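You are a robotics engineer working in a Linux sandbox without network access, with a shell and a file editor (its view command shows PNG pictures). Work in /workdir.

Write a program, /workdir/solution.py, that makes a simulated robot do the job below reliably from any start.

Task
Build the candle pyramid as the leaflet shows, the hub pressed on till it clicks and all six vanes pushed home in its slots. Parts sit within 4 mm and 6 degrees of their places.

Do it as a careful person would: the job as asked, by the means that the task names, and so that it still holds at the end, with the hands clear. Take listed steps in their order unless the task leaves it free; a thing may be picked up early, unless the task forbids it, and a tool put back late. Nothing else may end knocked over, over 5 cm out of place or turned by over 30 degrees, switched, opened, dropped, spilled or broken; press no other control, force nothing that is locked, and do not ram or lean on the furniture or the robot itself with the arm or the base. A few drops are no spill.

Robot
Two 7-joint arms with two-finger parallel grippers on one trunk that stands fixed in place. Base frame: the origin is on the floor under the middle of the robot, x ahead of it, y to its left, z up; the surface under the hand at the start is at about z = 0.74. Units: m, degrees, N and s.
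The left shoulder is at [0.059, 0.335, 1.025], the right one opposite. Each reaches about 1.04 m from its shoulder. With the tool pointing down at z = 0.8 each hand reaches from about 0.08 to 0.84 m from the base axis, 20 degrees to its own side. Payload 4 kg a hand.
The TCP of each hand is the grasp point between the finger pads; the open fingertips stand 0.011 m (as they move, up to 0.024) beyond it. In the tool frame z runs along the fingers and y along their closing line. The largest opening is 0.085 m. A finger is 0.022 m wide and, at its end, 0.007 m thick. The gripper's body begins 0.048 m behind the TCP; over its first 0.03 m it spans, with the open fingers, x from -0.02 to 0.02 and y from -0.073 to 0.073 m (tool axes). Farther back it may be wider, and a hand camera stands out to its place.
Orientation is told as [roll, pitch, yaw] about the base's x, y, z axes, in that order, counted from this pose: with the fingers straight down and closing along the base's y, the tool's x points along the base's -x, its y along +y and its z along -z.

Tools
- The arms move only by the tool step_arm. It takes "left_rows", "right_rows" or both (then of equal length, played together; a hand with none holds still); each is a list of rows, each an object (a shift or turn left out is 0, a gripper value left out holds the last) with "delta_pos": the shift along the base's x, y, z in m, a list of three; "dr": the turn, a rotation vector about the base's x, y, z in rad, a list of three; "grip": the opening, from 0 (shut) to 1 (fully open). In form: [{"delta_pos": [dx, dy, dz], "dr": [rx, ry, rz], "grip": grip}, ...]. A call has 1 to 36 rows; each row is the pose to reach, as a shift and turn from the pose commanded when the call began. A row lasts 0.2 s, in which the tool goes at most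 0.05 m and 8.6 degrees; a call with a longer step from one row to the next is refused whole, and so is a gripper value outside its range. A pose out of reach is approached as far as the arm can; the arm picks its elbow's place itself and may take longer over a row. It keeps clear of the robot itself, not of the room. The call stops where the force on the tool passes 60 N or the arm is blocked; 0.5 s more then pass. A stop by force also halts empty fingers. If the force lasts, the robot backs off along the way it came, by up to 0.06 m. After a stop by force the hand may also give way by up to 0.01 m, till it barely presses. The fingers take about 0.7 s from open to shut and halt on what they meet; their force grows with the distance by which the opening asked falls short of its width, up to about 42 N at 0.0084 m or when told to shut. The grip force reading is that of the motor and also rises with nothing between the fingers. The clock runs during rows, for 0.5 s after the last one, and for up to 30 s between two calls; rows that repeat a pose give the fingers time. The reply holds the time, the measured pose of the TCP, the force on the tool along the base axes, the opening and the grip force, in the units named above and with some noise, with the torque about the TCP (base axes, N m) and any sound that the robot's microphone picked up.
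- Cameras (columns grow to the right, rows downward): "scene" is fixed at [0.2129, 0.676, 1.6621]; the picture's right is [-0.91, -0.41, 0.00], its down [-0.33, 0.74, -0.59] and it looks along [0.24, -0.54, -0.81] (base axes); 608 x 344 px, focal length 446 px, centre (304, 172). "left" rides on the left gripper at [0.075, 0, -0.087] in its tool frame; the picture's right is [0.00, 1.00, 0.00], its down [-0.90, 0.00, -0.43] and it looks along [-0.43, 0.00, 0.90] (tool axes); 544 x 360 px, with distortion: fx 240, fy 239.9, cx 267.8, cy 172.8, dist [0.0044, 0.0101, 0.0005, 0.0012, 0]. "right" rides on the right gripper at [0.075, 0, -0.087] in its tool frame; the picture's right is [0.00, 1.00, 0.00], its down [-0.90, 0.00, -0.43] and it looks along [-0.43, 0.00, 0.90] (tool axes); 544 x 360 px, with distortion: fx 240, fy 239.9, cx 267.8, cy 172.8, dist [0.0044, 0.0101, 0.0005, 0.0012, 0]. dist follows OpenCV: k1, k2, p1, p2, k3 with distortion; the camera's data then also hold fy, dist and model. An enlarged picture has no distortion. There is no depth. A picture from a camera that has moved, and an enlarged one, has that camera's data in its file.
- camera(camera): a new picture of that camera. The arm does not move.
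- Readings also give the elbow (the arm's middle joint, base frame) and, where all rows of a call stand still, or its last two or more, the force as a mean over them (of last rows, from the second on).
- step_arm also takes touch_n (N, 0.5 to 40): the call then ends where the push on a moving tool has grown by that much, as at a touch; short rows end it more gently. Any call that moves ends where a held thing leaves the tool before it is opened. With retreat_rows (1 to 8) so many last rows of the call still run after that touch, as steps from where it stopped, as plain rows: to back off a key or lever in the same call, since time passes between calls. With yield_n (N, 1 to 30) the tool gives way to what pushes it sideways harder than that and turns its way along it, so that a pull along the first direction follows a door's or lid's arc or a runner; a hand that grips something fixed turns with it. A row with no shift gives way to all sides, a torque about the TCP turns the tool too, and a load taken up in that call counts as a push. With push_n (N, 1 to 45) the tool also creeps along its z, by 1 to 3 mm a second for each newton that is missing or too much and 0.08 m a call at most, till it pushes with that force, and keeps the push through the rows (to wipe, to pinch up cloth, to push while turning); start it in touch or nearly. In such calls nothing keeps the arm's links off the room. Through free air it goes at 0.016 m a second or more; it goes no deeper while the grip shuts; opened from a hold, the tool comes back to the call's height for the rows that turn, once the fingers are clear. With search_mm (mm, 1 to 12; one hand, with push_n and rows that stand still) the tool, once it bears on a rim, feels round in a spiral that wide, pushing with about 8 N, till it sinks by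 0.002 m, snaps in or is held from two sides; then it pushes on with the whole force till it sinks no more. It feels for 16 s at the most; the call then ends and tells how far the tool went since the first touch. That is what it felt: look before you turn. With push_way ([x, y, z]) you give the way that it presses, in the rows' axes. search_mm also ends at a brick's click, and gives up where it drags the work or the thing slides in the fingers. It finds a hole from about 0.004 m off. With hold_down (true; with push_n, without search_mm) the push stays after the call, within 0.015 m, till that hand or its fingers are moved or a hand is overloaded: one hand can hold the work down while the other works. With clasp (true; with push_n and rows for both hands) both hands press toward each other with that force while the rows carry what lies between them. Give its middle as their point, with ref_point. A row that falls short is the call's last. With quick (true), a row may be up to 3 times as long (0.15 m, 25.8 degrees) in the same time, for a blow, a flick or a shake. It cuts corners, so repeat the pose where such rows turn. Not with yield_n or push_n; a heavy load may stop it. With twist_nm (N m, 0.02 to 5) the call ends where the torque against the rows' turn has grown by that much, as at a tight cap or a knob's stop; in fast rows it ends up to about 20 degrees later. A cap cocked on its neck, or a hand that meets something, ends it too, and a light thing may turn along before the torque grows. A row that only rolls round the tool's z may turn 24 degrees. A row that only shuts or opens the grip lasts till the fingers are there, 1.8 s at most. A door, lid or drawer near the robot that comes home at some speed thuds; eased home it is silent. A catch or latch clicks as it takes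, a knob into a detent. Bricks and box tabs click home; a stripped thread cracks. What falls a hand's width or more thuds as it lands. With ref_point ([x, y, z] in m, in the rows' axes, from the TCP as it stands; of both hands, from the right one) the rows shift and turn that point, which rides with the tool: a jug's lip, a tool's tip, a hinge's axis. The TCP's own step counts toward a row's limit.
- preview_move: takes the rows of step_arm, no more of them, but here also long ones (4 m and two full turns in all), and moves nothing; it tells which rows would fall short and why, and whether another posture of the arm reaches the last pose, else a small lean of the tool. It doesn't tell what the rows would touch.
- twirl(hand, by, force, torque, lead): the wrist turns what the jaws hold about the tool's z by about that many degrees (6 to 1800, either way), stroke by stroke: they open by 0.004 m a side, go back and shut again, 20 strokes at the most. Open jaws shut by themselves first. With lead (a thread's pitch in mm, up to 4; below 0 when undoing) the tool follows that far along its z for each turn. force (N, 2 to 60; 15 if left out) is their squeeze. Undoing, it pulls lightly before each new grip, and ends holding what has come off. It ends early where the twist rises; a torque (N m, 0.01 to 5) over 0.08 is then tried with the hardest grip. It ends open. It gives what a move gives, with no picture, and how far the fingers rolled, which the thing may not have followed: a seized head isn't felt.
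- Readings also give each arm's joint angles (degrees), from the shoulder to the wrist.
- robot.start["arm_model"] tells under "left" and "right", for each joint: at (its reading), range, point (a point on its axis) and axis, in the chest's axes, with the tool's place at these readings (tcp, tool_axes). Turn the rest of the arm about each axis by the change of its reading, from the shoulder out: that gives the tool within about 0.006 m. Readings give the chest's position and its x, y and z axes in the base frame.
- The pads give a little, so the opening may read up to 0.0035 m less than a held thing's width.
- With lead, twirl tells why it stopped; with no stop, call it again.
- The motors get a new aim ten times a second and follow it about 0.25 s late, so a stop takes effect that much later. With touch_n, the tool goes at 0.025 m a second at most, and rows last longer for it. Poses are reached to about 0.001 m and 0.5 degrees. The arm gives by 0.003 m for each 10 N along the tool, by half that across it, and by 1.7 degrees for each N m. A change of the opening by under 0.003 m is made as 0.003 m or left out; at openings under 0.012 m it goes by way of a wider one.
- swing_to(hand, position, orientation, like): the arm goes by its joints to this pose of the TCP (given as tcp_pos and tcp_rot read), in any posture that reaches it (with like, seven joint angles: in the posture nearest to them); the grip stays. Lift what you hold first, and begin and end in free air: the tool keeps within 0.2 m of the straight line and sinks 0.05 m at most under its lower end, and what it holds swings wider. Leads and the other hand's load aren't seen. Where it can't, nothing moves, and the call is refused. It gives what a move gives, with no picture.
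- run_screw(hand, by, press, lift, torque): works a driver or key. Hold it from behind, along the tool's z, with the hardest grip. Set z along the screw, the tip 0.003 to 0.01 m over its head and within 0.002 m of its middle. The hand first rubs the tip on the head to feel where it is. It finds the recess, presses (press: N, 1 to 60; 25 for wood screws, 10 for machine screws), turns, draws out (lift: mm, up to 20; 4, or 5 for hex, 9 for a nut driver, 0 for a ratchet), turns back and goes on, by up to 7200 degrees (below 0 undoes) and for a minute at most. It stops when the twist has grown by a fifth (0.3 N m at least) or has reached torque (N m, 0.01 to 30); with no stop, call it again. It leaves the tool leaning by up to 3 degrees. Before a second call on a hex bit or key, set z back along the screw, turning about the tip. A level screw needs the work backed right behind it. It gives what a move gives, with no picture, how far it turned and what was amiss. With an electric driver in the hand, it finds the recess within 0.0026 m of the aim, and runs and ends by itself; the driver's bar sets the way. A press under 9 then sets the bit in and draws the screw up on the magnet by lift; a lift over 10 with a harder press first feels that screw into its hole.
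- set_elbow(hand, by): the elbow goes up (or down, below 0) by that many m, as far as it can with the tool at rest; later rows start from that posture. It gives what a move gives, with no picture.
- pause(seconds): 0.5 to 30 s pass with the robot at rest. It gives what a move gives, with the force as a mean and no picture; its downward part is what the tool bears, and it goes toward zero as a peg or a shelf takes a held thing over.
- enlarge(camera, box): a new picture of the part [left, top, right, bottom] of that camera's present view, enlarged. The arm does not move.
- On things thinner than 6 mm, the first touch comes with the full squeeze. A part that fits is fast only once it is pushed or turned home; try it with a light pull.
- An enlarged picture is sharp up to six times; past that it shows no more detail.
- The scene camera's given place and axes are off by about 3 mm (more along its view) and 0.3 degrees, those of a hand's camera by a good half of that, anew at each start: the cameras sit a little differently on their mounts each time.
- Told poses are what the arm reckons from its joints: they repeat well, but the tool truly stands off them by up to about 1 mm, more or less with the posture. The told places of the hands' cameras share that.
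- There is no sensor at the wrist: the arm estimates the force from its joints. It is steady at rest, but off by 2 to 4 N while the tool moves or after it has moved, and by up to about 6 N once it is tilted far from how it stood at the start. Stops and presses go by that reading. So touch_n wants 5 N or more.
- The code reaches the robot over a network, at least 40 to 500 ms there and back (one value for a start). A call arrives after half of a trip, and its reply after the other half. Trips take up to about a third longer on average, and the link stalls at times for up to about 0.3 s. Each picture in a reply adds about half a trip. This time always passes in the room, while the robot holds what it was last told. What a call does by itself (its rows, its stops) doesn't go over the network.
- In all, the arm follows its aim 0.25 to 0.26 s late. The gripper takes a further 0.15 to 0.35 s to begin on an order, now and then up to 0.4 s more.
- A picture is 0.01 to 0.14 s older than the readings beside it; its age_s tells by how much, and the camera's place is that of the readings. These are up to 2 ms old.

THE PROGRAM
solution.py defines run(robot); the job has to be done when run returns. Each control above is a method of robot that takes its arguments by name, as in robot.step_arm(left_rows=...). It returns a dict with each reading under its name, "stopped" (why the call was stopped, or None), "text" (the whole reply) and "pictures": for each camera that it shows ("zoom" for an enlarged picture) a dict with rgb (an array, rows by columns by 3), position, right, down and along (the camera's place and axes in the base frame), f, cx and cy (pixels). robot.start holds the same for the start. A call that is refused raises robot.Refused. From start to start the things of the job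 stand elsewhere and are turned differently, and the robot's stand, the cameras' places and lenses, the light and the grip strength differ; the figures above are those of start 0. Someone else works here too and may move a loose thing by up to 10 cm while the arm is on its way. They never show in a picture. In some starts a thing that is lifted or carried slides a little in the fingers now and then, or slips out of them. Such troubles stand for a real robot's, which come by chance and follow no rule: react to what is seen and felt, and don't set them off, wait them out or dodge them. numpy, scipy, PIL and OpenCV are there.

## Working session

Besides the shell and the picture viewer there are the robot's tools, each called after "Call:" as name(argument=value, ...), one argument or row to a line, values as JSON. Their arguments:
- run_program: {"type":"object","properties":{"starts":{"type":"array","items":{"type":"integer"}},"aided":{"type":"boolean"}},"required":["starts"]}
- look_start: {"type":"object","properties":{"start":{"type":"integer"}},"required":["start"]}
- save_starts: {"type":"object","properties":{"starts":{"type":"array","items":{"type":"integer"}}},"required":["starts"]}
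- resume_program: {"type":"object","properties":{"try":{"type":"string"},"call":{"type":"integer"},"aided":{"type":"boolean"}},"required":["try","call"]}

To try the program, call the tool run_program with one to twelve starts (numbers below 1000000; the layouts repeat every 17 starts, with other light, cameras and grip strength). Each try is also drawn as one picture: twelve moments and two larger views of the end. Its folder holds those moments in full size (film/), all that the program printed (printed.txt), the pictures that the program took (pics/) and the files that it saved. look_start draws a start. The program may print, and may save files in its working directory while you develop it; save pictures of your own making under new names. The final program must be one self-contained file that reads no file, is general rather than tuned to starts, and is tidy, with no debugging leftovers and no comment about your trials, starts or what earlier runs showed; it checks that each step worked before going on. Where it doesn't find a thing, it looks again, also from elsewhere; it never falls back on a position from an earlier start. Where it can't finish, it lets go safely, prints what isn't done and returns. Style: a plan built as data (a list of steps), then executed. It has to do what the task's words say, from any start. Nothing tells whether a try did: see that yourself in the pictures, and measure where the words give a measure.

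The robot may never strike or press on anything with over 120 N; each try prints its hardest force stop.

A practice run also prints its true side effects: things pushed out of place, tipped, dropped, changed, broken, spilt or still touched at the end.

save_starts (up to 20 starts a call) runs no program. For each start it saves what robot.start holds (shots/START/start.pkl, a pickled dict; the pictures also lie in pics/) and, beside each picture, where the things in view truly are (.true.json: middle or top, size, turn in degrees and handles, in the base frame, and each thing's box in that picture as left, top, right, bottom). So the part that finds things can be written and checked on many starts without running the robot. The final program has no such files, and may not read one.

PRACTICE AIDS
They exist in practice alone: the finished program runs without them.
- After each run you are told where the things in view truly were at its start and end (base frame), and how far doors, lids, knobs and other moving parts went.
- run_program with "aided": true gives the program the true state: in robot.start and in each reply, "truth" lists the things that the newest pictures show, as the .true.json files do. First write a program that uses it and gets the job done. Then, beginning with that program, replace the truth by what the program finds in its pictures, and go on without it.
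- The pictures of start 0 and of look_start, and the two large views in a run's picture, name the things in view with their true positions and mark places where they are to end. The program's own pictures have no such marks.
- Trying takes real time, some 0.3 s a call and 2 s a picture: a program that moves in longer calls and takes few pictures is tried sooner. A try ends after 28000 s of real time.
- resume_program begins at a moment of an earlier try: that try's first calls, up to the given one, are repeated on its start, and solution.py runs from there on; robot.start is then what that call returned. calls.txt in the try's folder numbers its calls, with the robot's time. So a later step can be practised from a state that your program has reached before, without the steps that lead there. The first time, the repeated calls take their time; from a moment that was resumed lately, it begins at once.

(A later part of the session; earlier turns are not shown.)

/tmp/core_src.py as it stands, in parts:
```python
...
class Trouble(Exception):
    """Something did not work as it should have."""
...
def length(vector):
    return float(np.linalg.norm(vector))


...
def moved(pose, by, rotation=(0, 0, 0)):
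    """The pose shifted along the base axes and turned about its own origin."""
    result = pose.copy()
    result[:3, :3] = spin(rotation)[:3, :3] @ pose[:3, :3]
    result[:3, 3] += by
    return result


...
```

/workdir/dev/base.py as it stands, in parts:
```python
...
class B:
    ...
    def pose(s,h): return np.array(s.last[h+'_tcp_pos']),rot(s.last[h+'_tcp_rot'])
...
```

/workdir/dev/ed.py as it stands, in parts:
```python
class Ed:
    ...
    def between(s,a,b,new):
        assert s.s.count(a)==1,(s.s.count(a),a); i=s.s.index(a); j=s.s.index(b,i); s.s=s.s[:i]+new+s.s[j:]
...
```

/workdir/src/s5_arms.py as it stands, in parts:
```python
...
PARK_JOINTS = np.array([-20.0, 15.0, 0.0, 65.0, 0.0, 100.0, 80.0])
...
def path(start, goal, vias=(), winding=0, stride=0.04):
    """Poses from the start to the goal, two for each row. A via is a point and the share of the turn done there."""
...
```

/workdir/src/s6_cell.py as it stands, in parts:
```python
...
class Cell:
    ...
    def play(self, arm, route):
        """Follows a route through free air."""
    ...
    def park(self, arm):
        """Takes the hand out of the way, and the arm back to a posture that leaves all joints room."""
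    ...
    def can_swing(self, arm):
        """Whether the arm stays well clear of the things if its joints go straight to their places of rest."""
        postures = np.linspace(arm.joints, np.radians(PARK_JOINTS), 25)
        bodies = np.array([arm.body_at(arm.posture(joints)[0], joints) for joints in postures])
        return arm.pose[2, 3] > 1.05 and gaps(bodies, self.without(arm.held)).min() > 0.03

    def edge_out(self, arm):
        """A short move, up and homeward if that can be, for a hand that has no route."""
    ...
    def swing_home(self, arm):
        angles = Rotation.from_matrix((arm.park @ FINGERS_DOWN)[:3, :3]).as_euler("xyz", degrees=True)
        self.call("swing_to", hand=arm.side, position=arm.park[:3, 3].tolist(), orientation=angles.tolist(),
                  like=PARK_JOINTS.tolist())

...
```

```bash
cd /workdir && cat src/s7_plan.py
```

```text
# ---------------------------------------------------------------- grasps and seats

APPROACH, LIFT, HOVER = 0.07, 0.035, 0.02
ROOM_TO_GRASP, ROOM_TO_LET_GO = 0.018, 0.01

Grasp = collections.namedtuple("Grasp", "pose width cost room", defaults=[0.0, ROOM_TO_GRASP])
Step = collections.namedtuple("Step", "kind host seats depth force")


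def along_axis(height, width, depth, leans, cost=0.0):
    """Grasps across a round part at a height of its axis, which lies that deep beyond the TCP.

    Those cost more in which the hand's camera sees the part end on.
    """
    return [Grasp(backed(shift(0, 0, height * MM) @ leaning(0, lean), depth * MM), width * MM,
                  cost + abs(lean) / 45 + 1.5 * (15 < lean < 65)) for lean in leans]


def by_faces(x, y, slope, cost=0.0):
    """A grasp of a vane by its faces, from its wide end's side and with the camera toward the tang."""
    pose = shift(x * MM, y * MM, 0) @ turn("z", slope - 90) @ turn("x", -90) @ FINGERS_DOWN
    return Grasp(backed(pose, 5 * MM), 3 * MM, cost)


SLANTS = (-75, -60, -45, -30, -20, 20, 30, 45, 60, 75)
GRASPS = {
    "turntable": along_axis(165, 6, 10, (0, -20, 20)) + along_axis(120, 6, 14, (-60, -45, 45, 60), 1),
    "tree": along_axis(49, 32, 10, SLANTS) + along_axis(49, 32, 18, SLANTS, 1.5),
    "skep": along_axis(22, 28, 14, SLANTS) + along_axis(22, 28, 18, SLANTS, 0.7),
    "post": along_axis(144, 17, 5, (0,)) + along_axis(110, 14, 21, (-60, 60, 75, 90), 1),
    "candle": along_axis(48, 14, 10, (0, -12, -24, 12)) + along_axis(50, 14, 22, (-75, -60, 60, 75), 1),
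    "cross": [Grasp(backed(shift(0, 0, 5.5 * MM) @ leaning(45, 0), depth * MM), 44 * MM, cost)
              for depth, cost in ((13, 0), (18, 1))],
    "hub": along_axis(34.5, 18, 14, (0,)) + along_axis(38, 18, 16, (-60, -45, 45, 60), 1),
    "vane": [by_faces(84, 14, 50), by_faces(86, 13, 38, 0.5), by_faces(82, 14, 62, 0.5), by_faces(86, 15, 74, 2),
             by_faces(90, 16, 84, 3)],
}

# Poses of the shut fingers with their side at a vane's end, the surest first.
PUSHERS = [by_faces(VANE_LENGTH, 0, slope).pose @ shift(-10.5 * MM, 0, -13 * MM) for slope in (77, 72, 81, 66, 60, 50)]

# Holds on the knob of the hub once it is on. Leaning, a hand reaches farther.
KNOB = 18 * MM
HOLDS = [hold for lean in (0, -12, 12, -24) for hold in along_axis(34.5 + abs(lean) / 5, KNOB / MM, 14, (lean,), abs(lean) / 30)]

# Grasps that only serve to lift a part that lies awkwardly, for the other hand or for a better place.
LIFTS = {
    "turntable": along_axis(90, 6, 18, (-90, -70, 70, 90)),
    "tree": along_axis(49, 32, 16, (0, -95, 95, -120, 120)) + along_axis(20, 14, 21, (-105, -85, 85, 105)),
    "skep": along_axis(22, 28, 17, (0, -95, 95, -120, 120)),
    "post": along_axis(70, 14, 21, (-90, 90)),
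    "candle": along_axis(16, 14, 22, (-90, 90)),
    "hub": along_axis(11, 62, 8, (-135, -110, -90, 90, 110, 135, 160, 180)),
    "vane": [Grasp(backed(shift(8 * MM, 0, 0) @ leaning(yaw, 0), 23.5 * MM), 10 * MM) for yaw in (0, 180)],
}

ROUND = [turn("z", yaw) for yaw in range(0, 360, 15)]


def both_ends(poses, height):
    return poses + [pose @ shift(0, 0, height * MM) @ turn("x", 180) for pose in poses]


# The turns that leave the grasped place of a part as it was.
SYMMETRIES = {"post": both_ends(ROUND, POST_LENGTH), "cross": both_ends(ROUND[::6], CROSS_TOP),
              "vane": both_ends(ROUND[:1], 0)}


def round_seats(radius, count, first, height):
    return [shift(x * MM, y * MM, height * MM) for x, y in ring(radius, count, first)]


POST_FOOT = POST_SOCKET_TOP - TENON
FIGURE_SEATS = round_seats(FIGURE_CIRCLE, 2, 0, FIGURE_SOCKET_TOP - PEG)

# The leaflet's steps: the part, what takes it, its seats there, how deep it goes in, and the push that sends it home.
PLAN = [
    Step("turntable", "base", round_seats(0, 1, 0, BEARING_TOP - DISC_LOW), DISC_LOW * MM, 10),
    Step("tree", "turntable", FIGURE_SEATS, PEG * MM, 0),
    Step("skep", "turntable", FIGURE_SEATS, PEG * MM, 0),
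    *4 * [Step("post", "base", round_seats(POST_CIRCLE, 4, 0, POST_FOOT), TENON * MM, 15)],
    Step("cross", "base", round_seats(0, 1, 0, POST_FOOT + POST_LENGTH - TENON), 48 * MM, 15),
    *4 * [Step("candle", "base", round_seats(CUP_CIRCLE, 4, 45, 18), 16 * MM, 10)],
    Step("hub", "turntable", round_seats(0, 1, 0, SHAFT_TOP - 18), 18 * MM, 45),
    *6 * [Step("vane", "hub", [slot_frame(k) @ shift(-SLOT_DEPTH * MM) for k in range(6)], SLOT_DEPTH * MM, 33)],
]


def cheapest_clear(arm, tools, costs, openings, ways_out, things):
    """Yields the indices and costs of tool poses at which the hand is clear, as well as on its ways out."""
    costs = costs + arm.strain(tools)
    order = [k for k in np.argsort(costs) if costs[k] < 12]
    for first in range(0, len(order), 60):
        batch = order[first:first + 60]
        spheres = np.concatenate([placed(np.array([tools[k], *ways_out(k)]), hand_spheres(openings[k])) for k in batch])
        gap = gaps(spheres, things).reshape(len(batch), -1).min(axis=1)
        found = sorted(zip(costs[batch] + 2 * (1 - gap / 0.008).clip(0), batch, gap))
        yield from ((k, cost) for cost, k, room in found if room > 0.0005)


class Planner(Cell):
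    """Chooses grasps, seats and routes."""

    def seat_pose(self, step, seat):
        return self.first(step.host).pose @ seat if step.host else seat

    def spare_places(self, part):
        """Poses in which a part may be laid on the table, well away from all else."""
        spots = np.c_[self.room.corner + self.rng.uniform(0.08, TABLE_SIZE - 0.08, (300, 2)), np.full(300, TABLE + 0.1)]
        others = np.concatenate([carry(thing.pose, thing.shape.surface(0.02)[0]) for thing in self.without(part)])
        free, poses = spots[cdist(spots[:, :2], others[:, :2]).min(axis=1) > part.shape.reach + 0.04], []
        for spot, _ in itertools.product(sorted(free, key=lambda spot: abs(spot[1]))[:25], range(30)):
            yaw, roll = self.rng.uniform(0, 360, 2)
            pose = turn("y", self.rng.choice(RESTS[part.kind])) @ turn("z", roll)
            pose = turn("z", yaw) @ (turn("x", roll) if part.kind == "vane" else pose)
            poses.append(standing(moved(pose, spot - carry(pose, part.shape.middle)), part.shape, TABLE))
        return poses

    def free_seats(self, step):
        host = self.first(step.host)
        taken = [thing.pose[:3, 3] for thing in self.things if thing.built and thing.host is host and thing.kind != "turntable"]
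        return [seat for seat in step.seats if all(length((host.pose @ seat)[:3, 3] - place) > 0.008 for place in taken)]

    def rotor(self):
        """The hub and the vanes in it."""
        return [self.first("hub")] + [thing for thing in self.things if thing.built and thing.kind == "vane"]

    def on_knob(self, arm, yaws):
        """The cost and the pose of a hand's easiest hold on the hub at one of the yaws."""
        holds = np.array([upright(*self.first("hub").pose[:3, 3], yaw) @ hold.pose for yaw in yaws for hold in HOLDS])
        costs = np.tile([hold.cost for hold in HOLDS], len(yaws)) + arm.strain(backed(holds, APPROACH))
        return costs.min(), holds[costs.argmin()]

    def counter_hold(self, arm, step, seat):
        """The cost and the pose of the other hand's hold on the hub, with a finger behind the knob as this one pushes."""
        return self.on_knob(self.other(arm), [heading(self.way_out(step, seat)) + 90])

    def partner(self, arm, step, seat):
        """The other arm's body as it will be when this one comes to a seat, if it can get there."""
        other = self.other(arm)
        if step.host != "hub":
            return other.parked
        hold = self.counter_hold(arm, step, seat)[1]
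        near = backed(hold, APPROACH)
        route = find_route(other, other.park, np.radians(PARK_JOINTS), near, hand_spheres(2 * KNOB), self.things, arm.parked)
        followed = route and self.can_follow(other, route.joints, [near, hold])
        return other.body_at(hold, followed[0]) if followed else None

    def way_out(self, step, seat):
        """The direction in which a part comes out of its seat."""
        return (self.first("hub").pose @ seat)[:3, 0] if step.host == "hub" else UP

    def placements(self, arm, step, grasp, seats, things):
        """Yields the seats, with their costs, at which the hand is clear while it holds a part so."""
        tools, costs = self.seat_pose(step, np.array(seats)) @ grasp.pose, np.zeros(len(seats))
        if step.host == "hub":
            costs = 0.5 * np.array([self.counter_hold(arm, step, seat)[0] for seat in seats])

        def ways_out(k):
            return [moved(tools[k], self.way_out(step, seats[k]) * (step.depth + HOVER) * share) for share in (0.5, 1)] + [
                backed(tools[k], APPROACH * share) for share in (0.3, 0.6, 1)]

        openings = np.full(len(tools), grasp.width + ROOM_TO_LET_GO)
        for k, cost in cheapest_clear(arm, tools, costs, openings, ways_out, things):
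            yield seats[k], cost

    def choices(self, step, part):
        """All ways in which a part may sit, and what is then in the way.

        The hub can be turned to suit a vane. The base is filled from the far side.
        """
        if step.kind == "vane":
            return [yaw @ step.seats[0] @ own for yaw in ROUND for own in SYMMETRIES["vane"]], self.without(part, *self.rotor())
        turns = {"turntable": ROUND[::6], "hub": ROUND[::4]}.get(step.kind) or SYMMETRIES.get(step.kind, ROUND)
        seats = sorted(self.free_seats(step), key=lambda seat: -self.seat_pose(step, seat)[0, 3])
        return [seat @ own for seat in (seats[:1] if step.host == "base" else seats) for own in turns], self.without(part)

    def way_to_seat(self, arm, step, grasp, seats, things, start, joints, ahead=True):
        """The seat for a part held so, the route to the pose in front of it, and their cost.

        Planning ahead, the other arm is taken to be where it will be by then.
        """
        outline = np.r_[hand_spheres(grasp.width), load_spheres(SHAPES[step.kind], inverse(grasp.pose))]
        if ahead and step.host == "hub":
            start, joints = arm.park, np.radians(PARK_JOINTS)
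        for seat, cost in itertools.islice(self.placements(arm, step, grasp, seats, things), 6):
            tool = self.seat_pose(step, seat) @ grasp.pose
            hover = moved(tool, self.way_out(step, seat) * (step.depth + HOVER))
            other = self.partner(arm, step, seat) if ahead else self.other(arm).body()
            route = other is not None and find_route(arm, start, joints, hover, outline, things, other)
            if route and self.can_follow(arm, route.joints, [hover, tool, backed(tool, APPROACH)]):
                return seat, route, cost + route.cost
        return None

    def can_follow(self, arm, joints, corners):
        """The joint angles after straight moves from corner to corner, if the arm can make them."""
        followed = arm.follow(joints, np.concatenate([path(a, b) for a, b in zip(corners, corners[1:])]))
        return followed if followed and gaps(followed[1], self.things).min() > 0 else None

    def usable(self, arm, step, part):
        """The grasps of a part, each with the cost of building it in so."""
        grasps = []
        for grasp in GRASPS[step.kind]:
            _, cost = next(self.placements(arm, step, grasp, *self.choices(step, part)), (None, 20))
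            grasps.append(grasp._replace(cost=grasp.cost + cost))
        return grasps

    def picks(self, arm, parts, grasps):
        """Yields the cost, the part, the grasp and the arm's pose and joint angles for ways to lift one of the parts."""
        grasps = grasps + [grasp._replace(cost=grasp.cost + 2, room=ROOM_TO_GRASP / 2) for grasp in grasps]
        options = [(part, grasp._replace(pose=own @ grasp.pose))
                   for grasp in grasps for part in parts for own in SYMMETRIES.get(part.kind, ROUND)]
        tools = np.array([part.pose @ grasp.pose for part, grasp in options])
        costs, openings = np.array([(grasp.cost, grasp.width + grasp.room) for _, grasp in options]).T
        costs += self.rng.uniform(0, min(self.failures, 2), len(costs))

        def ways_out(k):
            return [backed(tools[k], APPROACH * share) for share in (0.3, 0.6, 1)] + [moved(tools[k], UP * LIFT)]

        for k, cost in itertools.islice(cheapest_clear(arm, tools, costs, openings, ways_out, self.things), 12):
            near, lifted = backed(tools[k], APPROACH), moved(tools[k], UP * LIFT)
            route = find_route(arm, arm.pose, arm.joints, near, hand_spheres(openings[k]), self.things, self.other(arm).parked)
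            after = route and self.can_follow(arm, route.joints, [near, tools[k], lifted])
            if after:
                yield cost + route.cost, *options[k], lifted, after[0]

    def direct_plans(self, arm, step, parts):
        """Yields ways to grasp one of the parts from which the same hand can build it in."""
        for cost, part, grasp, lifted, joints in self.picks(arm, parts, self.usable(arm, step, parts[0])):
            onward = self.way_to_seat(arm, step, grasp, *self.choices(step, part), lifted, joints)
            if onward:
                yield cost + onward[2], arm, part, grasp

    def relay_plans(self, arm, step, parts):
        """Yields ways to lift one of the parts from which the other hand can take it over."""
        for cost, part, grasp, lifted, joints in self.picks(arm, parts, GRASPS[step.kind] + LIFTS.get(step.kind, [])):
            meeting = self.meeting(arm, step, part, grasp, lifted, joints)
            if meeting:
                yield cost + meeting[2], arm, part, grasp

    def shift_plans(self, arm, step, parts):
        """Yields ways to lift one of the parts at all."""
        for cost, part, grasp, _, _ in self.picks(arm, parts, GRASPS[step.kind] + LIFTS.get(step.kind, [])):
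            yield cost, arm, part, grasp

    def meeting(self, giver, step, part, held, start, joints):
        """The other hand's grasp of a held part, the route to where the hands meet, and their cost."""
        taker, things, rng = self.other(giver), self.without(part), np.random.default_rng(0)
        in_the_way = placed(held.pose[None], np.r_[hand_spheres(held.width), hand_spheres(held.width + ROOM_TO_LET_GO)])[0]
        grasps = [grasp._replace(pose=own @ grasp.pose) for grasp in self.usable(taker, step, part) if grasp.cost < 12
                  for own in SYMMETRIES.get(step.kind, ROUND)[::1 if step.kind == "vane" else 3]]
        grasps = [grasp for grasp in grasps if all(
            between_bodies(placed(backed(grasp.pose, back)[None], hand_spheres(grasp.width + room)), in_the_way)[0] > 0.004
            for back, room in ((0, 0), (0, grasp.room), (APPROACH / 2, grasp.room), (APPROACH, grasp.room)))]
        if not grasps:
            return None
        poses = spins(Rotation.random(3000, rng).as_rotvec())
        poses[:, :3, 3] = rng.uniform([0.35, -0.3, 0.92], [0.6, 0.3, 1.15], (len(poses), 3))
        above_base = np.linalg.norm(poses[:, :2, 3] - self.first("base").pose[:2, 3], axis=1) < 0.2
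        costs = np.array([taker.strain(poses @ grasp.pose) + grasp.cost for grasp in grasps])
        totals = costs.min(axis=0) + giver.strain(poses @ held.pose) + above_base + 3 * poses[:, 2, 3]
        outline = np.r_[hand_spheres(held.width), load_spheres(part.shape, inverse(held.pose))]
        for k in np.argsort(totals)[:10]:
            grasp, offer = grasps[costs[:, k].argmin()], poses[k] @ held.pose
            tool = poses[k] @ grasp.pose
            route = find_route(giver, start, joints, offer, outline, things, taker.parked)
            if not route or gaps(placed(np.array([offer]), outline), things)[0] < 0.02:
                continue
            body = np.r_[placed(offer[None], outline)[0], giver.link_spheres(giver.posture(route.joints)[1][None])[0]]
            way = find_route(taker, taker.park, np.radians(PARK_JOINTS), backed(tool, APPROACH),
                             hand_spheres(grasp.width + ROOM_TO_GRASP), things, body)
            if (way and gaps(placed(tool[None], hand_spheres(WIDEST)), things)[0] > 0.02
                    and self.can_follow(taker, way.joints, [backed(tool, APPROACH), tool])
                    and self.can_follow(giver, route.joints, [offer, backed(offer, APPROACH)])):
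                return grasp, route, totals[k] + route.cost + way.cost
        return None
```

```bash
cd /workdir && cat src/s5_arms.py; cat dev/fake.py | head -150
```

```text
# ---------------------------------------------------------------- the arms and their paths

PARK_JOINTS = np.array([-20.0, 15.0, 0.0, 65.0, 0.0, 100.0, 80.0])
# How far each joint may go in a route; beyond that the shoulder winds itself up, or the elbow locks.
TRAVEL = np.array([(-130, 130)] * 3 + [(15, 180)] + [(-180, 180)] * 3)
FAR = 0.04
TRUNK = Shape([block("trunk", (-300, 160), (-450, 450), (0, 910))]
              + [Lathe("trunk", [(900, 65), (1100, 65)], (60, y)) for y in (-333, 333)])


def hand_spheres(opening):
    """Spheres (x, y, z, radius) that fill the hand, its camera and the wrist. The fingers grow longer as they shut."""
    y, z = opening / 2 / MM, fingertip(max(opening - 0.014, 0)) / MM
    knuckle = [np.interp(y, (0, 23, 43), values) for values in ((56, 62, 65), (-63, -72, -83))]
    half = [(x, y + 3.7, z - back, 3.7) for x in (-7.3, 0, 7.3) for back in (3.7, 11, 19, 27, 34)]
    half += [(x, y + 9.5, z - back, 4.6) for x in (-4, 4) for back in (11, 19, 27, 35)]
    for first, last, x, radius in (((y + 8, z - 45), (13, -62), 12, 8), ((y + 22, z - 46), knuckle, 6, 12)):
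        half += [(side * x, *place, radius) for side in (-1, 1) for place in np.linspace(first, last, 3)]
    half += [(0, 46, -82, 15), (0, 18, -80, 27), (8, 9, -58, 13), (-8, 9, -58, 13), (58, 26, -148, 27)]
    middle = [(80, 0, -97, 27), (55, 0, -115, 21), (58, 0, -148, 27), (-42, 0, -92, 21), (-42, 0, -110, 21)]
    middle += [(0, 0, -back, np.interp(back, (170, 280), (42, 56))) for back in range(115, 320, 28)]
    return np.array(half + [(x, -y, z, r) for x, y, z, r in half] + middle) * MM


def load_spheres(shape, grip):
    """Points of a held thing as spheres in the tool's frame."""
    points = np.r_[shape.surface(max(0.006, shape.reach / 9))[0], shape.corners[::8]]
    return np.c_[carry(grip, points), np.full(len(points), MM)]


def placed(poses, spheres):
    """The spheres at each of the poses."""
    centres = spheres[:, :3] @ poses[:, :3, :3].transpose(0, 2, 1) + poses[:, None, :3, 3]
    return np.concatenate([centres, np.broadcast_to(spheres[:, 3:], centres.shape[:2] + (1,))], axis=2)


def box_gaps(low, high, corners):
    """The distances of boxes from the box round the corners."""
    outside = np.maximum(corners.min(axis=0) - high, low - corners.max(axis=0)).clip(0)
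    return np.sqrt(np.einsum("...k,...k", outside, outside))


def gaps(spheres, things):
    """For each set of spheres the least gap to the table, the walls and the things, up to FAR."""
    centres, radii = spheres[..., :3], spheres[..., 3]
    low, high = (centres - radii[..., None]).min(axis=1), (centres + radii[..., None]).max(axis=1)
    gap = np.min([low[:, 2] - TABLE, 0.92 - high[:, 0], 0.76 - high[:, 1], 0.76 + low[:, 1]], axis=0).clip(None, FAR)
    for thing in things:
        corners = thing.corners()
        sets = np.flatnonzero(box_gaps(low, high, corners) < gap.clip(1e-6))
        if not len(sets):
            continue
        owner, member = np.nonzero(box_gaps(centres[sets], centres[sets], corners) - radii[sets] < gap[sets, None].clip(0))
        owner = sets[owner]
        local, radius = carry(inverse(thing.pose), centres[owner, member]), radii[owner, member]
        for solid in thing.shape.solids if len(owner) else ():
            bound = box_gaps(local, local, solid.corners)
            close = bound - radius < gap[owner]
            if close.any():
                distance = np.maximum(solid.distance(local[close]), np.where(bound[close] > 0, bound[close], -1))
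                np.minimum.at(gap, owner[close], distance - radius[close])
    return gap


def swing_and_twist(pose):
    """A tool's orientation as a lean from straight down and a turn about itself."""
    swing = unit(np.cross(-UP, pose[:3, 2])) * np.radians(angle(-UP, pose[:3, 2]))
    return swing, heading((spin(-swing) @ pose @ FINGERS_DOWN)[:3, 0])


def path(start, goal, vias=(), winding=0, stride=0.04):
    """Poses from the start to the goal, two for each row. A via is a point and the share of the turn done there."""
    (swing, twist), (last_swing, last_twist) = swing_and_twist(start), swing_and_twist(goal)
    lean, roll = last_swing - swing, wrapped(last_twist - twist) + 360 * winding
    stations, steps = [np.r_[start[:3, 3], 0], *vias, np.r_[goal[:3, 3], 1]], []
    for a, b in zip(stations, stations[1:]):
        turning = (abs(roll) + np.degrees(length(lean))) * (b[3] - a[3])
        rows = int(np.ceil(max(length(b[:3] - a[:3]) / stride, turning / (200 * stride), 1e-6)))
        steps += [np.linspace(a, b, 2 * rows + 1)[1:], [b, b]]
    steps = np.concatenate(steps[:-1])
    poses = spins(swing + steps[:, 3:] * lean) @ spins(np.radians(twist + steps[:, 3:] * roll) * UP) @ FINGERS_DOWN
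    poses[:, :3, 3] = steps[:, :3]
    return poses


class Arm:
    """One arm: its kinematics, its latest readings, and what it holds at which pose in the tool's frame."""

    def __init__(self, start, side):
        model, chest = start["arm_model"][side], shift(*start["chest position"])
        chest[:3, :3] = Rotation.from_matrix(np.transpose(start["chest axes"])).as_matrix()
        tool = shift(*model["tcp"])
        tool[:3, :3] = Rotation.from_matrix(np.transpose(model["tool_axes"])).as_matrix()
        self.side, self.sign, self.tool = side, 1 if side == "left" else -1, chest @ tool
        self.zero, self.limits = np.radians(model["at"]), np.radians(np.clip(model["range"], *np.hsplit(TRAVEL, 2)))
        self.points, self.axes = carry(chest, model["point"]), unit(model["axis"]) @ chest[:3, :3].T
        self.twists = np.zeros((7, 4, 4))
        self.twists[:, :3, :3] = np.cross(np.eye(3), self.axes[:, None])
        self.twists[:, :3, 3] = np.cross(self.points, self.axes)
        self.park = self.posture(np.radians(PARK_JOINTS))[0]
        self.held, self.grip, self.width, self.camera_error = None, np.eye(4), 0.0, np.eye(4)
        self.read(start)
        self.parked = self.body_at(self.park, np.radians(PARK_JOINTS))
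        self.lens = start["pictures"][side]
        self.mount = inverse(self.pose) @ camera_pose(self.lens)

    def read(self, reply):
        rotation = Rotation.from_euler("xyz", reply[self.side + "_tcp_rot"], degrees=True).as_rotvec()
        self.pose = moved(FINGERS_DOWN, reply[self.side + "_tcp_pos"], rotation)
        self.joints = np.radians(reply[self.side + "_joint angles"])
        self.opening = float(np.clip(reply[self.side + "_gripper_width"], 0, WIDEST))
        self.force = np.array(reply[self.side + "_ft_force"])
        if self.held:
            self.held.pose = self.pose @ self.grip

    def posture(self, joints):
        """The tool's pose, and a point and the direction of each joint's axis."""
        change = (joints - self.zero)[:, None, None]
        links = np.eye(4) + np.sin(change) * self.twists + (1 - np.cos(change)) * (self.twists @ self.twists)
        for k in range(1, 7):
            links[k] = links[k - 1] @ links[k]
        points = (links[:, :3, :3] @ self.points[..., None])[..., 0] + links[:, :3, 3]
        return links[6] @ self.tool, points, (links[:, :3, :3] @ self.axes[..., None])[..., 0]

    def follow(self, joints, poses):
        """The last joint angles and the links' spheres along a path, or None where the arm cannot follow it."""
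        tool, points, axes = self.posture(joints)
        low, high = np.minimum(self.limits[:, 0] + 0.09, joints), np.maximum(self.limits[:, 1] - 0.09, joints)
        track = []
        for pose in poses:
            turning = pose[:3, :3] @ tool[:3, :3].T
            error = np.concatenate([pose[:3, 3] - tool[:3, 3], (turning - turning.T)[[2, 0, 1], [1, 2, 0]] / 2])
            lever = tool[:3, 3] - points
            slopes = np.hstack([axes[:, [1, 2, 0]] * lever[:, [2, 0, 1]] - axes[:, [2, 0, 1]] * lever[:, [1, 2, 0]], axes])
            joints = joints + slopes @ np.linalg.solve(slopes.T @ slopes + 1e-5 * np.eye(6), error)
            tool, points, axes = self.posture(joints)
            if (joints < low - 0.01).any() or (joints > high + 0.01).any() or length(pose[:3, 3] - tool[:3, 3]) > 0.01:
                return None
            track.append(points)
        return joints, self.link_spheres(np.array(track))

    @staticmethod
    def link_spheres(points):
        """Generous spheres round the upper arm and the forearm, for each set of joint points."""
        centres = np.concatenate([np.linspace(points[:, 2], points[:, 3], 4, axis=1),
                                  np.linspace(points[:, 3], points[:, 5], 6, axis=1)], axis=1)
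        return np.concatenate([centres, np.full(centres.shape[:2] + (1,), 0.065)], axis=2)

    def outline(self, opening=None):
        """The spheres of the hand and of what it holds, in the tool's frame."""
        hand = hand_spheres(self.opening if opening is None else opening)
        return np.r_[hand, load_spheres(self.held.shape, self.grip)] if self.held else hand

    def body_at(self, pose, joints):
        """The spheres of the whole arm."""
        links = self.link_spheres(self.posture(joints)[1][None])
        return np.concatenate([placed(pose[None], self.outline()), links], axis=1)[0]

    def body(self):
        return self.body_at(self.pose, self.joints)

    def strain(self, poses):
        """How awkward tool poses are for this arm with its elbow up: 0 is easy, above 3 hardly possible."""
        shoulder, elbow, wrist = self.points[[1, 3, 5]]
        upper, fore, along = length(elbow - shoulder), length(wrist - elbow), poses[:, :3, 2]
        wrists = poses[:, :3, 3] - along * length(self.tool[:3, 3] - wrist)
        out, reach = unit(wrists - shoulder), np.linalg.norm(wrists - shoulder, axis=1, keepdims=True)
        cosine = np.clip((upper ** 2 + reach ** 2 - fore ** 2) / (2 * upper * reach), -1, 1)
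        elbows = shoulder + upper * (cosine * out + np.sqrt(1 - cosine ** 2) * unit(UP - out * out[:, 2:]))
        forearm = unit(wrists - elbows)
        bend = np.degrees(np.arccos(np.clip(np.sum(forearm * along, axis=1), -1, 1)))
        roll = np.degrees(np.arctan2(np.sum(forearm * poses[:, :3, 1], axis=1), np.sum(forearm * poses[:, :3, 0], axis=1)))
        return (((reach[:, 0] - 0.5) / 0.2) ** 6 + ((bend - 65) / 42) ** 6 + np.exp(-((180 - np.abs(roll)) / 20) ** 2) * 3
                + (np.maximum(0.1 - self.sign * wrists[:, 1], 0) / 0.3) ** 2 + 0.5 * (1 + along[:, 2]))


class Route:
    """A path that an arm can follow, in shorter rows where it is tight, the joint angles at its end, and its cost."""

    def __init__(self, poses, gap, joints, cost):
        self.rows = [pose for k, pose in enumerate(poses) if k % 2 or gap[max(k - 2, 0):k + 3].min() < 0.018] + [poses[-1]]
        self.joints, self.cost = joints, cost


def between_bodies(spheres, body):
    """For each set of spheres the least gap to another body of spheres, up to twice FAR."""
    gap = np.full(len(spheres), 2 * FAR)
    reach = np.r_[body[:, :3] - body[:, 3:], body[:, :3] + body[:, 3:]]
    owner, member = np.nonzero(box_gaps(spheres[..., :3], spheres[..., :3], reach) - spheres[..., 3] < 2 * FAR)
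    near = spheres[owner, member]
    np.minimum.at(gap, owner, (cdist(body[:, :3], near[:, :3]) - body[:, 3:]).min(axis=0) - near[:, 3])
    return gap


def way_clear(pose, room):
    """The point nearby that best takes the tool out of a tight place."""
    shifts = np.array([(0, 0, 0), -0.05 * pose[:3, 2]] + [(x, y, 0.01) for x, y in ring(0.04, 12)])
    gap = room(np.array([moved(pose, by * share) for by in shifts for share in (0.2, 0.5, 1)])).reshape(-1, 3)
    worth = np.where(gap.min(axis=1) > gap[0, 0] - MM, gap[:, 2].clip(None, 0.03), -1)
    return pose[:3, 3] + shifts[worth.argmax()] * (worth.max() > worth[0] + 0.006)


def clearance(outline, things, other):
    """A function that gives the room round a hand at each of some poses."""
    things, other = [*things, Thing("trunk", np.eye(4), TRUNK)], other[other[:, 3] > 0.004]

    def room(poses):
        spheres = placed(poses, outline)
        return np.minimum(gaps(spheres, things), between_bodies(spheres[:, ::-2], other) - 0.01)

    return room


def find_route(arm, start, joints, goal, outline, things, other):
    """The best of some paths that keep the arm and its load off the things and off the other arm's body."""
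    room, other = clearance(outline, things, other), other[other[:, 3] > 0.004]
    ends, rng, ways = room(np.array([start, goal])), np.random.default_rng(0), [[]]
    least = np.maximum(ends - 0.003, np.minimum(ends - 0.0005, 0.001))
    a, b = way_clear(start, room), way_clear(goal, room)
    leave = [np.r_[a, 0]] * (length(a - start[:3, 3]) > 0)
    arrive = [np.r_[b, 1]] * (length(b - goal[:3, 3]) > 0)
    for level in np.arange(max(a[2], b[2]), max(a[2], b[2], 1.2) + 0.05, 0.045):
        first, last = np.r_[a[:2], level, 0], np.r_[b[:2], level, 1]
        inner = np.r_[0.38, (a[1] + b[1]) / 2 + 0.08 * arm.sign, level, 0.5]
        for middle in ([], [inner], [inner * [1, 1, 1, 0], inner * [1, 1, 1, 2]]):
            ways.append([*leave, first, *middle, last, *arrive])
    detours = []
    for _ in range(30):
        first, last = np.r_[a + UP * rng.uniform(0, 0.22), 0], np.r_[b + UP * rng.uniform(0, 0.22), 1]
        inner = np.r_[rng.uniform(0.3, 0.7), (a[1] + b[1]) / 2 + rng.normal(0, 0.15), rng.uniform(0.9, 1.2), rng.random()]
        detours.append([*leave, first, inner, last, *arrive])
    roll = wrapped(swing_and_twist(goal)[1] - swing_and_twist(start)[1])
    for choice in (ways, detours):
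        paths = [path(start, goal, vias, winding) for winding in (0, -np.sign(roll)) for vias in choice]
        best, failures = None, 0
        for poses in sorted(paths, key=len):
            if failures > 14 or (best and best.cost < 0.01 * len(poses)):
                break
            steps = np.diff(poses[:, :3], axis=0, prepend=start[None, :3]) * [0.1, 0.1, 0.1, 1]
            gone = np.cumsum(np.linalg.norm(steps, axis=(1, 2)))
            needed = np.minimum(least[0] + 0.04 * gone, least[1] + 0.04 * (gone[-1] - gone)).clip(None, 0.012)
            gap = room(poses)
            cost = 0.01 * len(poses) + 0.06 * np.sum((1 - gap / FAR) ** 2)
            if (gap < needed).any() or (best and cost >= best.cost):
                continue
            followed = arm.follow(joints, poses)
            if followed and gaps(followed[1], things).min() > 0.005 and between_bodies(followed[1], other).min() > 0.01:
                best = Route(poses, gap, followed[0], cost)
            else:
                failures += 1
        if best:
            return best
    return None
"""offline planner test (vision is stubbed): fake.py SEED.. (random layouts; s<SEED> adds strays) or STATE.pkl"""
import sys,glob,os,pickle
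os.environ['OMP_NUM_THREADS']=os.environ['OPENBLAS_NUM_THREADS']='1'
src=''.join(open(f).read() for f in sorted(glob.glob('/workdir/src/s*.py')))+"\nRESUME=None\nSTOP_AT=None\nSKIP=True\n"+open('/workdir/dev/wrap.py').read()
exec(compile(src,'/tmp/fake_src.py','exec')); open('/tmp/fake_src.py','w').write(src)
class Fake:
    class Refused(Exception): pass
    def __init__(s,st):
        s.start=st['start']; s.r=dict(st['reading']); s.arms={h:Arm(s.start,h) for h in('left','right')}; s.t=0; s.b=None
        for a in s.arms.values(): a.read(s.r)
    def reply(s,stop=None):
        for h,a in s.arms.items():
            s.r[h+'_tcp_pos']=a.pose[:3,3].round(4).tolist(); s.r[h+'_tcp_rot']=Rotation.from_matrix((a.pose@FINGERS_DOWN)[:3,:3]).as_euler('xyz',degrees=True).round(2).tolist()
            s.r[h+'_joint angles']=np.degrees(a.joints).tolist(); s.r[h+'_gripper_width']=a.opening
        return dict(s.r,stopped=stop,text='',time=s.t,heard='snap')
    def step_arm(s,touch_n=None,**k):
        stop=None
        for h,a in s.arms.items():
            rows=k.get(h+'_rows')
            if not rows: continue
            assert len(rows)<=36,len(rows)
            P=[moved(a.pose,np.array(r.get('delta_pos',[0,0,0.])),r.get('dr',[0,0,0])) for r in rows]
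            for p,q in zip([a.pose]+P,P):
                by,ro=between(p,q); assert length(by)<=0.05 and length(ro)<=np.radians(8.6),(by,ro)
            s.t+=0.2*len(rows)+0.7
            if 'grip' in rows[0]:
                g=rows[0]['grip']; m=s.b.arms[h=='right']; a.opening=g*WIDEST if g else m.width if m.held else s.b.closing
            fine=[x for p,q in zip([a.pose]+P,P) for x in (blend(p,q,.5),q)]
            a.limits=a.limits+[-.06,.06]; f=a.follow(a.joints,fine); a.limits=a.limits-[-.06,.06]
            if f is None: stop='cannot follow'; note('TROUBLE (fake) cannot follow',h,'in',' < '.join(x.name for x in traceback.extract_stack()[-5::-1])[:70])
            else:
                a.joints,a.pose=f[0],P[-1]
                o=s.arms['left' if h=='right' else 'right']
                if len(k)==1 or touch_n:
                    g=between_bodies(placed(np.array(fine),hand_spheres(a.opening)),o.body()).min()
                    if g<0.001: note('TROUBLE (fake) hands %.0f mm'%(g*1000),'in',' < '.join(x.name for x in traceback.extract_stack()[-5::-1])[:70])
        return s.reply(stop)
    def swing_to(s,hand,position,orientation,like):
        a=s.arms[hand]; a.joints=np.radians(like); a.pose=a.posture(a.joints)[0]; s.t+=2; return s.reply()
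def blend(p,q,t): by,ro=between(p,q); return moved(p,by*t,ro*t)
class V: n=0
def fake_look(self,arm,points=None):
    v=V(); v.camera=arm.pose@arm.mount; _S['views']+=1; return v
Cell.look=fake_look
def fit(shape,pose,*a,**k): return Match(pose,0.9,200,np.eye(6))
def fit_turned(kind,pose,*a,**k): return Match(pose,0.9,200,np.eye(6))
def identify(kind,guesses,*a,**k): return Match(guesses[0],0.9,200,np.eye(6))
def search(*a,**k): return []
Cell.locate=lambda self,thing,views: setattr(thing,'sure',True)
_g=Builder.grasp
def _grasp2(self,arm,part,grasp):
    self.closing=grasp.width; r=_g(self,arm,part,grasp); self.closing=0.018; return r
Builder.grasp=_grasp2
def lying(kind,rng,box,things):
    for _ in range(300):
        pose=turn('y',rng.choice(RESTS[kind]))@turn('z',rng.uniform(0,360))
        pose=turn('z',rng.uniform(0,360))@(turn('x',rng.choice([0,180])) if kind=='vane' else pose)
        pose=standing(moved(pose,np.r_[rng.uniform(*box),1]-carry(pose,SHAPES[kind].middle)),SHAPES[kind],TABLE+0.0005)
        sph=load_spheres(SHAPES[kind],pose); sph[:,2]+=0.002
        if gaps(sph[None],things)[0]>0.0002: return pose
def layout(seed,strays,real=False):
    rng=np.random.default_rng(seed); U=rng.uniform
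    if real: T=[Thing(k,p) for kk in FURNITURE for k,p,h in pickle.load(open(f'/workdir/dev/lay/lay{seed%100}.pkl','rb')) if k==kk]
    while not real:
        T=[Thing('leaflet',upright(U(.65,.75),U(-.13,.09),TABLE,U(-8,8))),Thing('post tray',upright(U(.38,.52),U(.22,.38),TABLE,U(-105,-78))),
           Thing('vane tray',upright(U(.45,.6),U(-.45,-.27),TABLE,U(-115,-70))),Thing('base',upright(U(.36,.56),U(-.12,.07),TABLE,U(0,360)))]
        def sp(t): s=load_spheres(t.shape,t.pose); s[:,2]=s[:,2].clip(TABLE+0.009); return s
        ok=all(cdist(sp(a)[:,:2],sp(b)[:,:2]).min()>0.02 for a,b in itertools.combinations(T,2)) and all(sp(t)[:,0].min()>0.22 for t in T)
        if ok: break
    for tray in T[1:3]: T+=[Thing(k,tray.pose@p,host=tray) for k,p in KEPT[tray.kind]]
    for k,box in (('turntable',([.4,.3],[.7,.55])),('tree',([.25,0],[.7,.55])),('skep',([.25,0],[.7,.55])),('hub',([.25,-.3],[.62,.05]))):
        while True:
            p=lying(k,rng,box,T)
            if k!='turntable' or p[2,2]>0.7: break
        T.append(Thing(k,p))
    for k in strays:
        t=next(t for t in T if t.kind==k); T.remove(t); T.append(Thing(k,lying(k,rng,([.25,-.5],[.7,.5]),T)))
    return T
def trial(name):
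    base=sorted(glob.glob('/workdir/runs/020_start2/state_*.pkl'),key=lambda f:int(f.split('_')[-1][:-4]))[0]
    st=pickle.load(open(os.path.join('/workdir',name) if name.endswith('pkl') else base,'rb'))
    d='/workdir/runs/fake_start'+''.join(c for c in name if c.isalnum())[-7:]; os.makedirs(d,exist_ok=True); os.chdir(d)
    for f in glob.glob('*'): os.remove(f)
    _S.update(start=st['start'],last=st['reading'],calls=0,views=0); f=Fake(st); b=Builder(f); f.b=b; b.closing=0.018; _restore(b,st); t0=time.time()
    if not name.endswith('pkl'):
        seed=int(name.lstrip('sL')); b.things=layout(seed,[['post','candle','vane','cross'][seed%4]] if name[0]=='s' else [],'L' in name)
        for t in b.things: t.sure=t.kind not in ('hub','turntable','tree','skep')
    try: b.work(); b.finish()
    except Exception: return name+' CRASH '+traceback.format_exc()[-500:]
    L=open('log.txt').read().splitlines(); step=''; tr=collections.Counter()
    for l in L:
        if '= STEP' in l: step=l.split()[-1]
        if 'TROUBLE' in l: tr[step+': '+l.split('TROUBLE ')[1].replace(' | in',':')[:75]]+=1
    return f'{name[-22:]} {"FAIL" if b.to_do() else "ok"} sim {f.t:.0f}s cpu {time.time()-t0:.0f}s grasps {sum("GRASP" in l for l in L)}'+''.join(f'\n    {n}x {k}' for k,n in tr.items())
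if __name__=='__main__':
    import multiprocessing as mp
    with mp.Pool(2,maxtasksperchild=1) as pool:
        for r in pool.imap(trial,sys.argv[1:]): print(r,flush=True)
```

```bash
cd /workdir/dev && cat > /tmp/e1.py <<'EOF'
import sys; sys.path.insert(0,'/workdir/dev')
from ed import Ed
with Ed('s6') as r:
    r.between('''        for _ in range(10):
            if length(arm.pose[:3, 3] - arm.park[:3, 3]) < 0.01 and''','''    def can_swing(self, arm):''','''        stuck = False
        for _ in range(10):
            to_go = (arm.park - arm.pose)[:3, 3]
            if length(to_go) < 0.01:
                break
            route, stuck = not stuck and self.route(arm, arm.park, moved(arm.pose, to_go)), False
            if route:
                try:
                    self.play(arm, route)
                except Trouble:
                    stuck = True
            elif self.can_swing(arm):
                break
            else:
                self.edge_out(arm)
        else:
            raise Trouble(f"the {arm.side} hand finds no way out")
        if length(to_go) >= 0.01 or np.abs(np.degrees(arm.joints) - PARK_JOINTS).max() > 25:
            self.swing_home(arm)

''')
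EOF
cat ed.py; python3 /tmp/e1.py; sed -n '/def park/,/def edge_out/p' ../src/s6_cell.py
```

```text
class Ed:
    def __init__(s,name): s.p=__import__('glob').glob(f'/workdir/src/{name}*.py')[0]; s.s=open(s.p).read()
    def __enter__(s): return s
    def __call__(s,a,b):
        assert s.s.count(a)==1,(s.s.count(a),a); s.s=s.s.replace(a,b)
    def between(s,a,b,new):
        assert s.s.count(a)==1,(s.s.count(a),a); i=s.s.index(a); j=s.s.index(b,i); s.s=s.s[:i]+new+s.s[j:]
    def __exit__(s,e,*_):
        if not e: open(s.p,'w').write(s.s)
    def park(self, arm):
        """Takes the hand out of the way, and the arm back to a posture that leaves all joints room."""
        stuck = False
        for _ in range(10):
            to_go = (arm.park - arm.pose)[:3, 3]
            if length(to_go) < 0.01:
                break
            route, stuck = not stuck and self.route(arm, arm.park, moved(arm.pose, to_go)), False
            if route:
                try:
                    self.play(arm, route)
                except Trouble:
                    stuck = True
            elif self.can_swing(arm):
                break
            else:
                self.edge_out(arm)
        else:
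            raise Trouble(f"the {arm.side} hand finds no way out")
        if length(to_go) >= 0.01 or np.abs(np.degrees(arm.joints) - PARK_JOINTS).max() > 25:
            self.swing_home(arm)

    def can_swing(self, arm):
        """Whether the arm stays well clear of the things if its joints go straight to their places of rest."""
        postures = np.linspace(arm.joints, np.radians(PARK_JOINTS), 25)
        bodies = np.array([arm.body_at(arm.posture(joints)[0], joints) for joints in postures])
        return arm.pose[2, 3] > 1.05 and gaps(bodies, self.without(arm.held)).min() > 0.03

    def edge_out(self, arm):
```

```bash
cd /workdir/dev && time python3 fake.py 65 60 67 s61 s62 s63 2>&1 | cut -c1-220
```

```text
65 ok sim 975s cpu 38s grasps 19
60 ok sim 1087s cpu 85s grasps 21
    2x skep: the skep has to be grasped anew: hand_over < carry_out < work < trial < wor
    1x vane: no grasp of the vane is free: fetch < carry_out < work < trial < worker < r
67 ok sim 979s cpu 110s grasps 19
    1x vane: no grasp of the vane is free: fetch < carry_out < work < trial < worker < r
    1x vane: the right hand finds no free way: travel < take_knob < line_up < work < tri
s61 ok sim 950s cpu 68s grasps 20
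Given up: no grasp of the vane is free.
s62 FAIL sim 540s cpu 54s grasps 14
    7x vane: no grasp of the vane is free: fetch < carry_out < work < trial < worker < r
s63 ok sim 963s cpu 64s grasps 19
real	3m37.974s
user	6m46.931s
sys	0m0.870s
```

```bash
cd /workdir && cat dev/lr.sh; grep -n "touch \|pushed\|TROUBLE\|left at" runs/024_start26/log.txt | cut -c1-150 | head -70
```

```text
#!/bin/bash
# lr.sh RUN FROM TO [width]: log lines of these calls, with moves
awk -v a=$2 -v b=$3 '{n=substr($1,2)+0; if (n>=a && n<=b) print}' /workdir/runs/$1/log.txt | sed -E 's/ [0-9]+s c[0-9]+\]/]/; s/ q \[[-0-9 ]*\]//; s/views \[[0-9, ]*\] //; s/ +/ /g; s/\[ /[/g; s/step_arm //; s/the force on the tool changed.*/TOUCH/; s/, / /g' | cut -c1-${4:-150}
98:[61 130s c11] touch turntable [ 0.72 -0.09  0.01]
100:[62 133s c11] pushed turntable 10 [ 1.42 -0.69 -0.29] 
105:[67 137s c11] left at [ 0.02  0.47 -0.11] tilt 0.1@109 yaw 0.0
132:[90 188s c18] touch tree [ 0.32 -1.12  0.46]
138:[95 192s c18] left at [ 0.08  0.21 -0.08] tilt 0.2@102 yaw 0.0
168:[121 253s c25] touch skep [0.23 0.05 0.7 ]
174:[126 257s c25] left at [ 0.01  0.14 -0.17] tilt 0.5@82 yaw -0.0
194:[142 288s c27] touch post [ 0.46 -0.68 -0.2 ]
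196:[143 290s c27] pushed post 15 [ 0.36 -0.68 -0.2 ] 
201:[148 294s c27] left at [-0.42  0.29  0.64] tilt 0.4@124 yaw -0.0
220:[163 323s c28] touch post [ 0.63 -0.34  1.1 ]
222:[164 325s c28] pushed post 15 [ 2.03 -1.74  1.2 ] 
227:[169 329s c28] left at [ 0.32 -0.31  0.28] tilt 0.2@49 yaw -0.0
245:[183 351s c29] touch post [ 0.02 -0.21 -0.78]
247:[184 353s c29] pushed post 15 [ 0.62 -1.01 -0.68] 
252:[189 358s c29] left at [-0.04 -0.56  0.1 ] tilt 0.4@47 yaw -0.0
268:[201 376s c30] touch post [-0.54 -0.27 -2.59]
270:[202 379s c30] pushed post 15 [ 0.26 -0.87 -2.59] 
275:[207 383s c30] left at [-0.12 -0.27 -0.73] tilt 0.3@26 yaw -0.0
296:[224 417s c34] touch cross [-0.07 -0.09 -1.84]
298:[225 419s c34] pushed cross 15 [ 0.93  0.91 -1.94] 
303:[230 424s c34] left at [ 0.19 -0.06 -1.66] tilt 0.2@92 yaw 0.1
326:[248 457s c38] touch candle [ 0.97 -1.22  8.44]
338:[259 474s c38] touch candle [ 1.31 -1.74  8.69]
341:[261 493s c38] pushed candle 10 [-1.09 -5.94  3.59] 
347:[265 497s c38] TROUBLE the base is not where it was | in sight < <lambda> < bring < build_in < carry_out < work < run
375:[283 528s c40] touch candle [ 1.06 -1.43  9.11]
387:[294 545s c40] touch candle [ 0.57 -1.09 11.66]
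393:[298 566s c40] TROUBLE the base is not where it was | in sight < <lambda> < bring < build_in < carry_out < work < run
420:[315 595s c42] touch candle [ 0.78 -1.44  8.53]
430:[324 610s c42] touch candle [ 0.49 -0.88  8.6 ]
433:[326 629s c42] pushed candle 10 [-3.11  0.52  3.1 ] 
438:[331 634s c42] left at [-0.27 -1.26  0.52] tilt 3.0@-143 yaw -0.1
452:[341 659s c48] TROUBLE the base is not where it was | in sight < <lambda> < bring < build_in < carry_out < work < run
475:[359 690s c48] touch candle [1.37 0.54 2.62]
477:[360 692s c48] pushed candle 10 [1.17 0.54 2.62] 
482:[365 696s c49] left at [0.42 0.15 1.68] tilt 1.9@-76 yaw 0.0
501:[380 725s c50] touch candle [ 0.45 -0.13 -0.77]
503:[381 727s c50] pushed candle 10 [ 0.55 -0.23 -0.77] 
508:[386 732s c50] left at [-0.42  0.56  0.  ] tilt 1.1@133 yaw -0.0
531:[404 764s c52] touch candle [-0.45  0.64  2.52]
533:[405 766s c52] pushed candle 10 [-0.35  0.64  2.52] 
538:[410 770s c52] left at [0.12 0.11 1.99] tilt 2.4@-97 yaw 0.0
567:[434 822s c60] touch hub [ 0.16 -0.32  2.59]
569:[435 825s c60] pushed hub 20 [ 0.36  0.68 -2.01] snap
574:[440 829s c60] left at [-0.21 -0.52  1.31] tilt 0.3@-32 yaw -0.2
1099:[732 1204s c85] TROUBLE the vane is not at its slot | in standing_out < push_home < slot_in < carry_out < work < run 
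1126:[758 1258s c86] TROUBLE the vane is not where it seemed to be | in inspect < fetch < carry_out < work < run < run < <module> < 
1148:[779 1299s c88] TROUBLE no grasp of the vane is free | in fetch < carry_out < work < run < run < <module> < _run_code 
1165:[791 1325s c89] TROUBLE the vane is not where it seemed to be | in inspect < fetch < carry_out < work < run < run < <module> < 
1193:[818 1376s c91] TROUBLE the vane is not where it seemed to be | in inspect < fetch < carry_out < work < run < run < <module> < 
1196:[819 1380s c91] TROUBLE the left hand finds no way out | in park < recover < _logged_recover < work < run < run < <modul
1227:[850 1446s c94] TROUBLE the vane is not where it seemed to be | in inspect < fetch < carry_out < work < run < run < <module> < 
```

```bash
cd /workdir && for s in 27 28 29 30 33 35 40; do echo == $s; grep  "touch " runs/024_start$s/log.txt | sed 's/^ *[0-9]* *[0-9.]* *//' | tr '\n' ';' | sed 's/touch //g; s/  */ /g' | cut -c1-520; echo; done
```

```text
== 27
[59 127s c11] turntable [ 0.48 0.28 -1.24];[91 191s c18] tree [ 0.01 -0.2 0.47];

== 28
[61 142s c11] turntable [ 0.19 -0.57 -0.54];[91 212s c20] tree [ 0.03 -0.35 0.6 ];[176 423s c46] skep [-0.39 -0.19 0.61];[197 464s c47] post [-0.35 -0.81 0.8 ];[216 498s c48] post [ 0.66 -0.4 0.72];[237 537s c51] post [-0.66 -0.93 1.16];[257 570s c52] post [-0.19 -0.44 -1.53];[279 610s c52] cross [ 0.85 -0.09 -1.38];[298 646s c54] candle [ 0.65 -0.04 0.78];[317 692s c61] candle [ 0.21 -0.1 0.2 ];[340 734s c63] candle [ 0.09 -0.19 -0.58];[361 774s c64] candle [-0.36 -0.03 2.33];[406 878s c79] hub [0.61 0.69 0.74];

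== 29
[59 126s c11] turntable [ 0.21 -0.63 -0.23];[87 211s c47] tree [ 0.02 -0.4 0.47];[114 276s c66] skep [0.5 0.13 1.11];[133 307s c69] post [ 0.38 -1.3 0.21];[153 338s c70] post [ 0.49 -0.71 0.05];[174 373s c71] post [ 0.8 -0.43 1.04];[194 406s c73] post [ 0.03 -0.02 -1.16];[217 446s c74] cross [ 1.09 0.34 -2.07];[239 488s c79] candle [0.45 0.44 1.32];[261 546s c99] candle [ 0.13 -0.91 0.3 ];[284 586s c100] candle [-0.09 0.68 1.62];[303 623s c102] candle [ 0.59 0.03 -0.88];[334 689s c109] hub [0.02 0.13 1.7 ];

== 30
[61 149s c11] turntable [ 0.53 -0.72 -0.1 ];[90 233s c39] tree [-0.31 -0.46 1.02];[122 309s c47] skep [ 0.04 -0.47 0.58];[139 341s c49] post [ 0.66 -0.25 0.64];[158 378s c53] post [ 0.37 -0.13 12.93];[170 402s c55] post [-0.11 0.03 -1.09];[191 440s c57] post [ 0.37 -0.14 0.01];[211 475s c60] post [-0.01 0.11 -0.36];[233 516s c61] cross [ 0.11 0.47 -1.88];[255 572s c76] candle [ 1.17 -0.17 2.08];[276 611s c77] candle [0.72 0.69 1.94];[299 653s c79] candle [-1.22 -1.46 4.53];[310 674s c79] candle [ 0.08 -0.9 2.92];[3

== 33
[59 129s c11] turntable [ 0.22 -0.52 -0.91];[89 191s c18] tree [0.12 0.02 0.57];[117 253s c27] skep [ 0.15 -0.54 0.55];[137 287s c28] post [ 0.11 -0.4 0.64];[155 323s c29] post [ 0.32 -0.31 0.62];[173 353s c30] post [ 0.78 -0.02 -0.06];[192 384s c31] post [ 0.42 -0.47 -1.35];[214 423s c32] cross [ 0.04 0.4 -2.44];[236 472s c40] candle [ 0.33 -0.18 0.13];[257 516s c46] candle [0.39 0.8 1.72];[278 554s c48] candle [-0.35 -0.55 1.34];[296 590s c49] candle [-0.12 0.41 1.56];[362 775s c109] hub [0.28 0.29 1.01];

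== 35
[58 141s c11] turntable [ 0.48 -0.58 -0.41];[87 203s c21] tree [ 0.35 -0.26 0.68];[121 289s c37] skep [0.02 0.15 0.61];[142 331s c38] post [-0.21 0.22 -0.03];[163 371s c39] post [ 0.13 -0.37 1.99];[183 404s c40] post [ 0.15 0.1 -0.83];[203 438s c42] post [-1.11 0.43 -0.23];[226 483s c44] cross [ 0.22 -0.15 -2. ];[246 525s c46] candle [ 0.77 -0.41 0.68];[267 566s c48] candle [0.64 0.45 2.18];[285 602s c49] candle [-0.13 -0.25 1.37];[309 654s c51] candle [-0.79 -0.21 6.25];[320 676s c51] candle [-0.5 0.16 -0.82];[390

== 40
```

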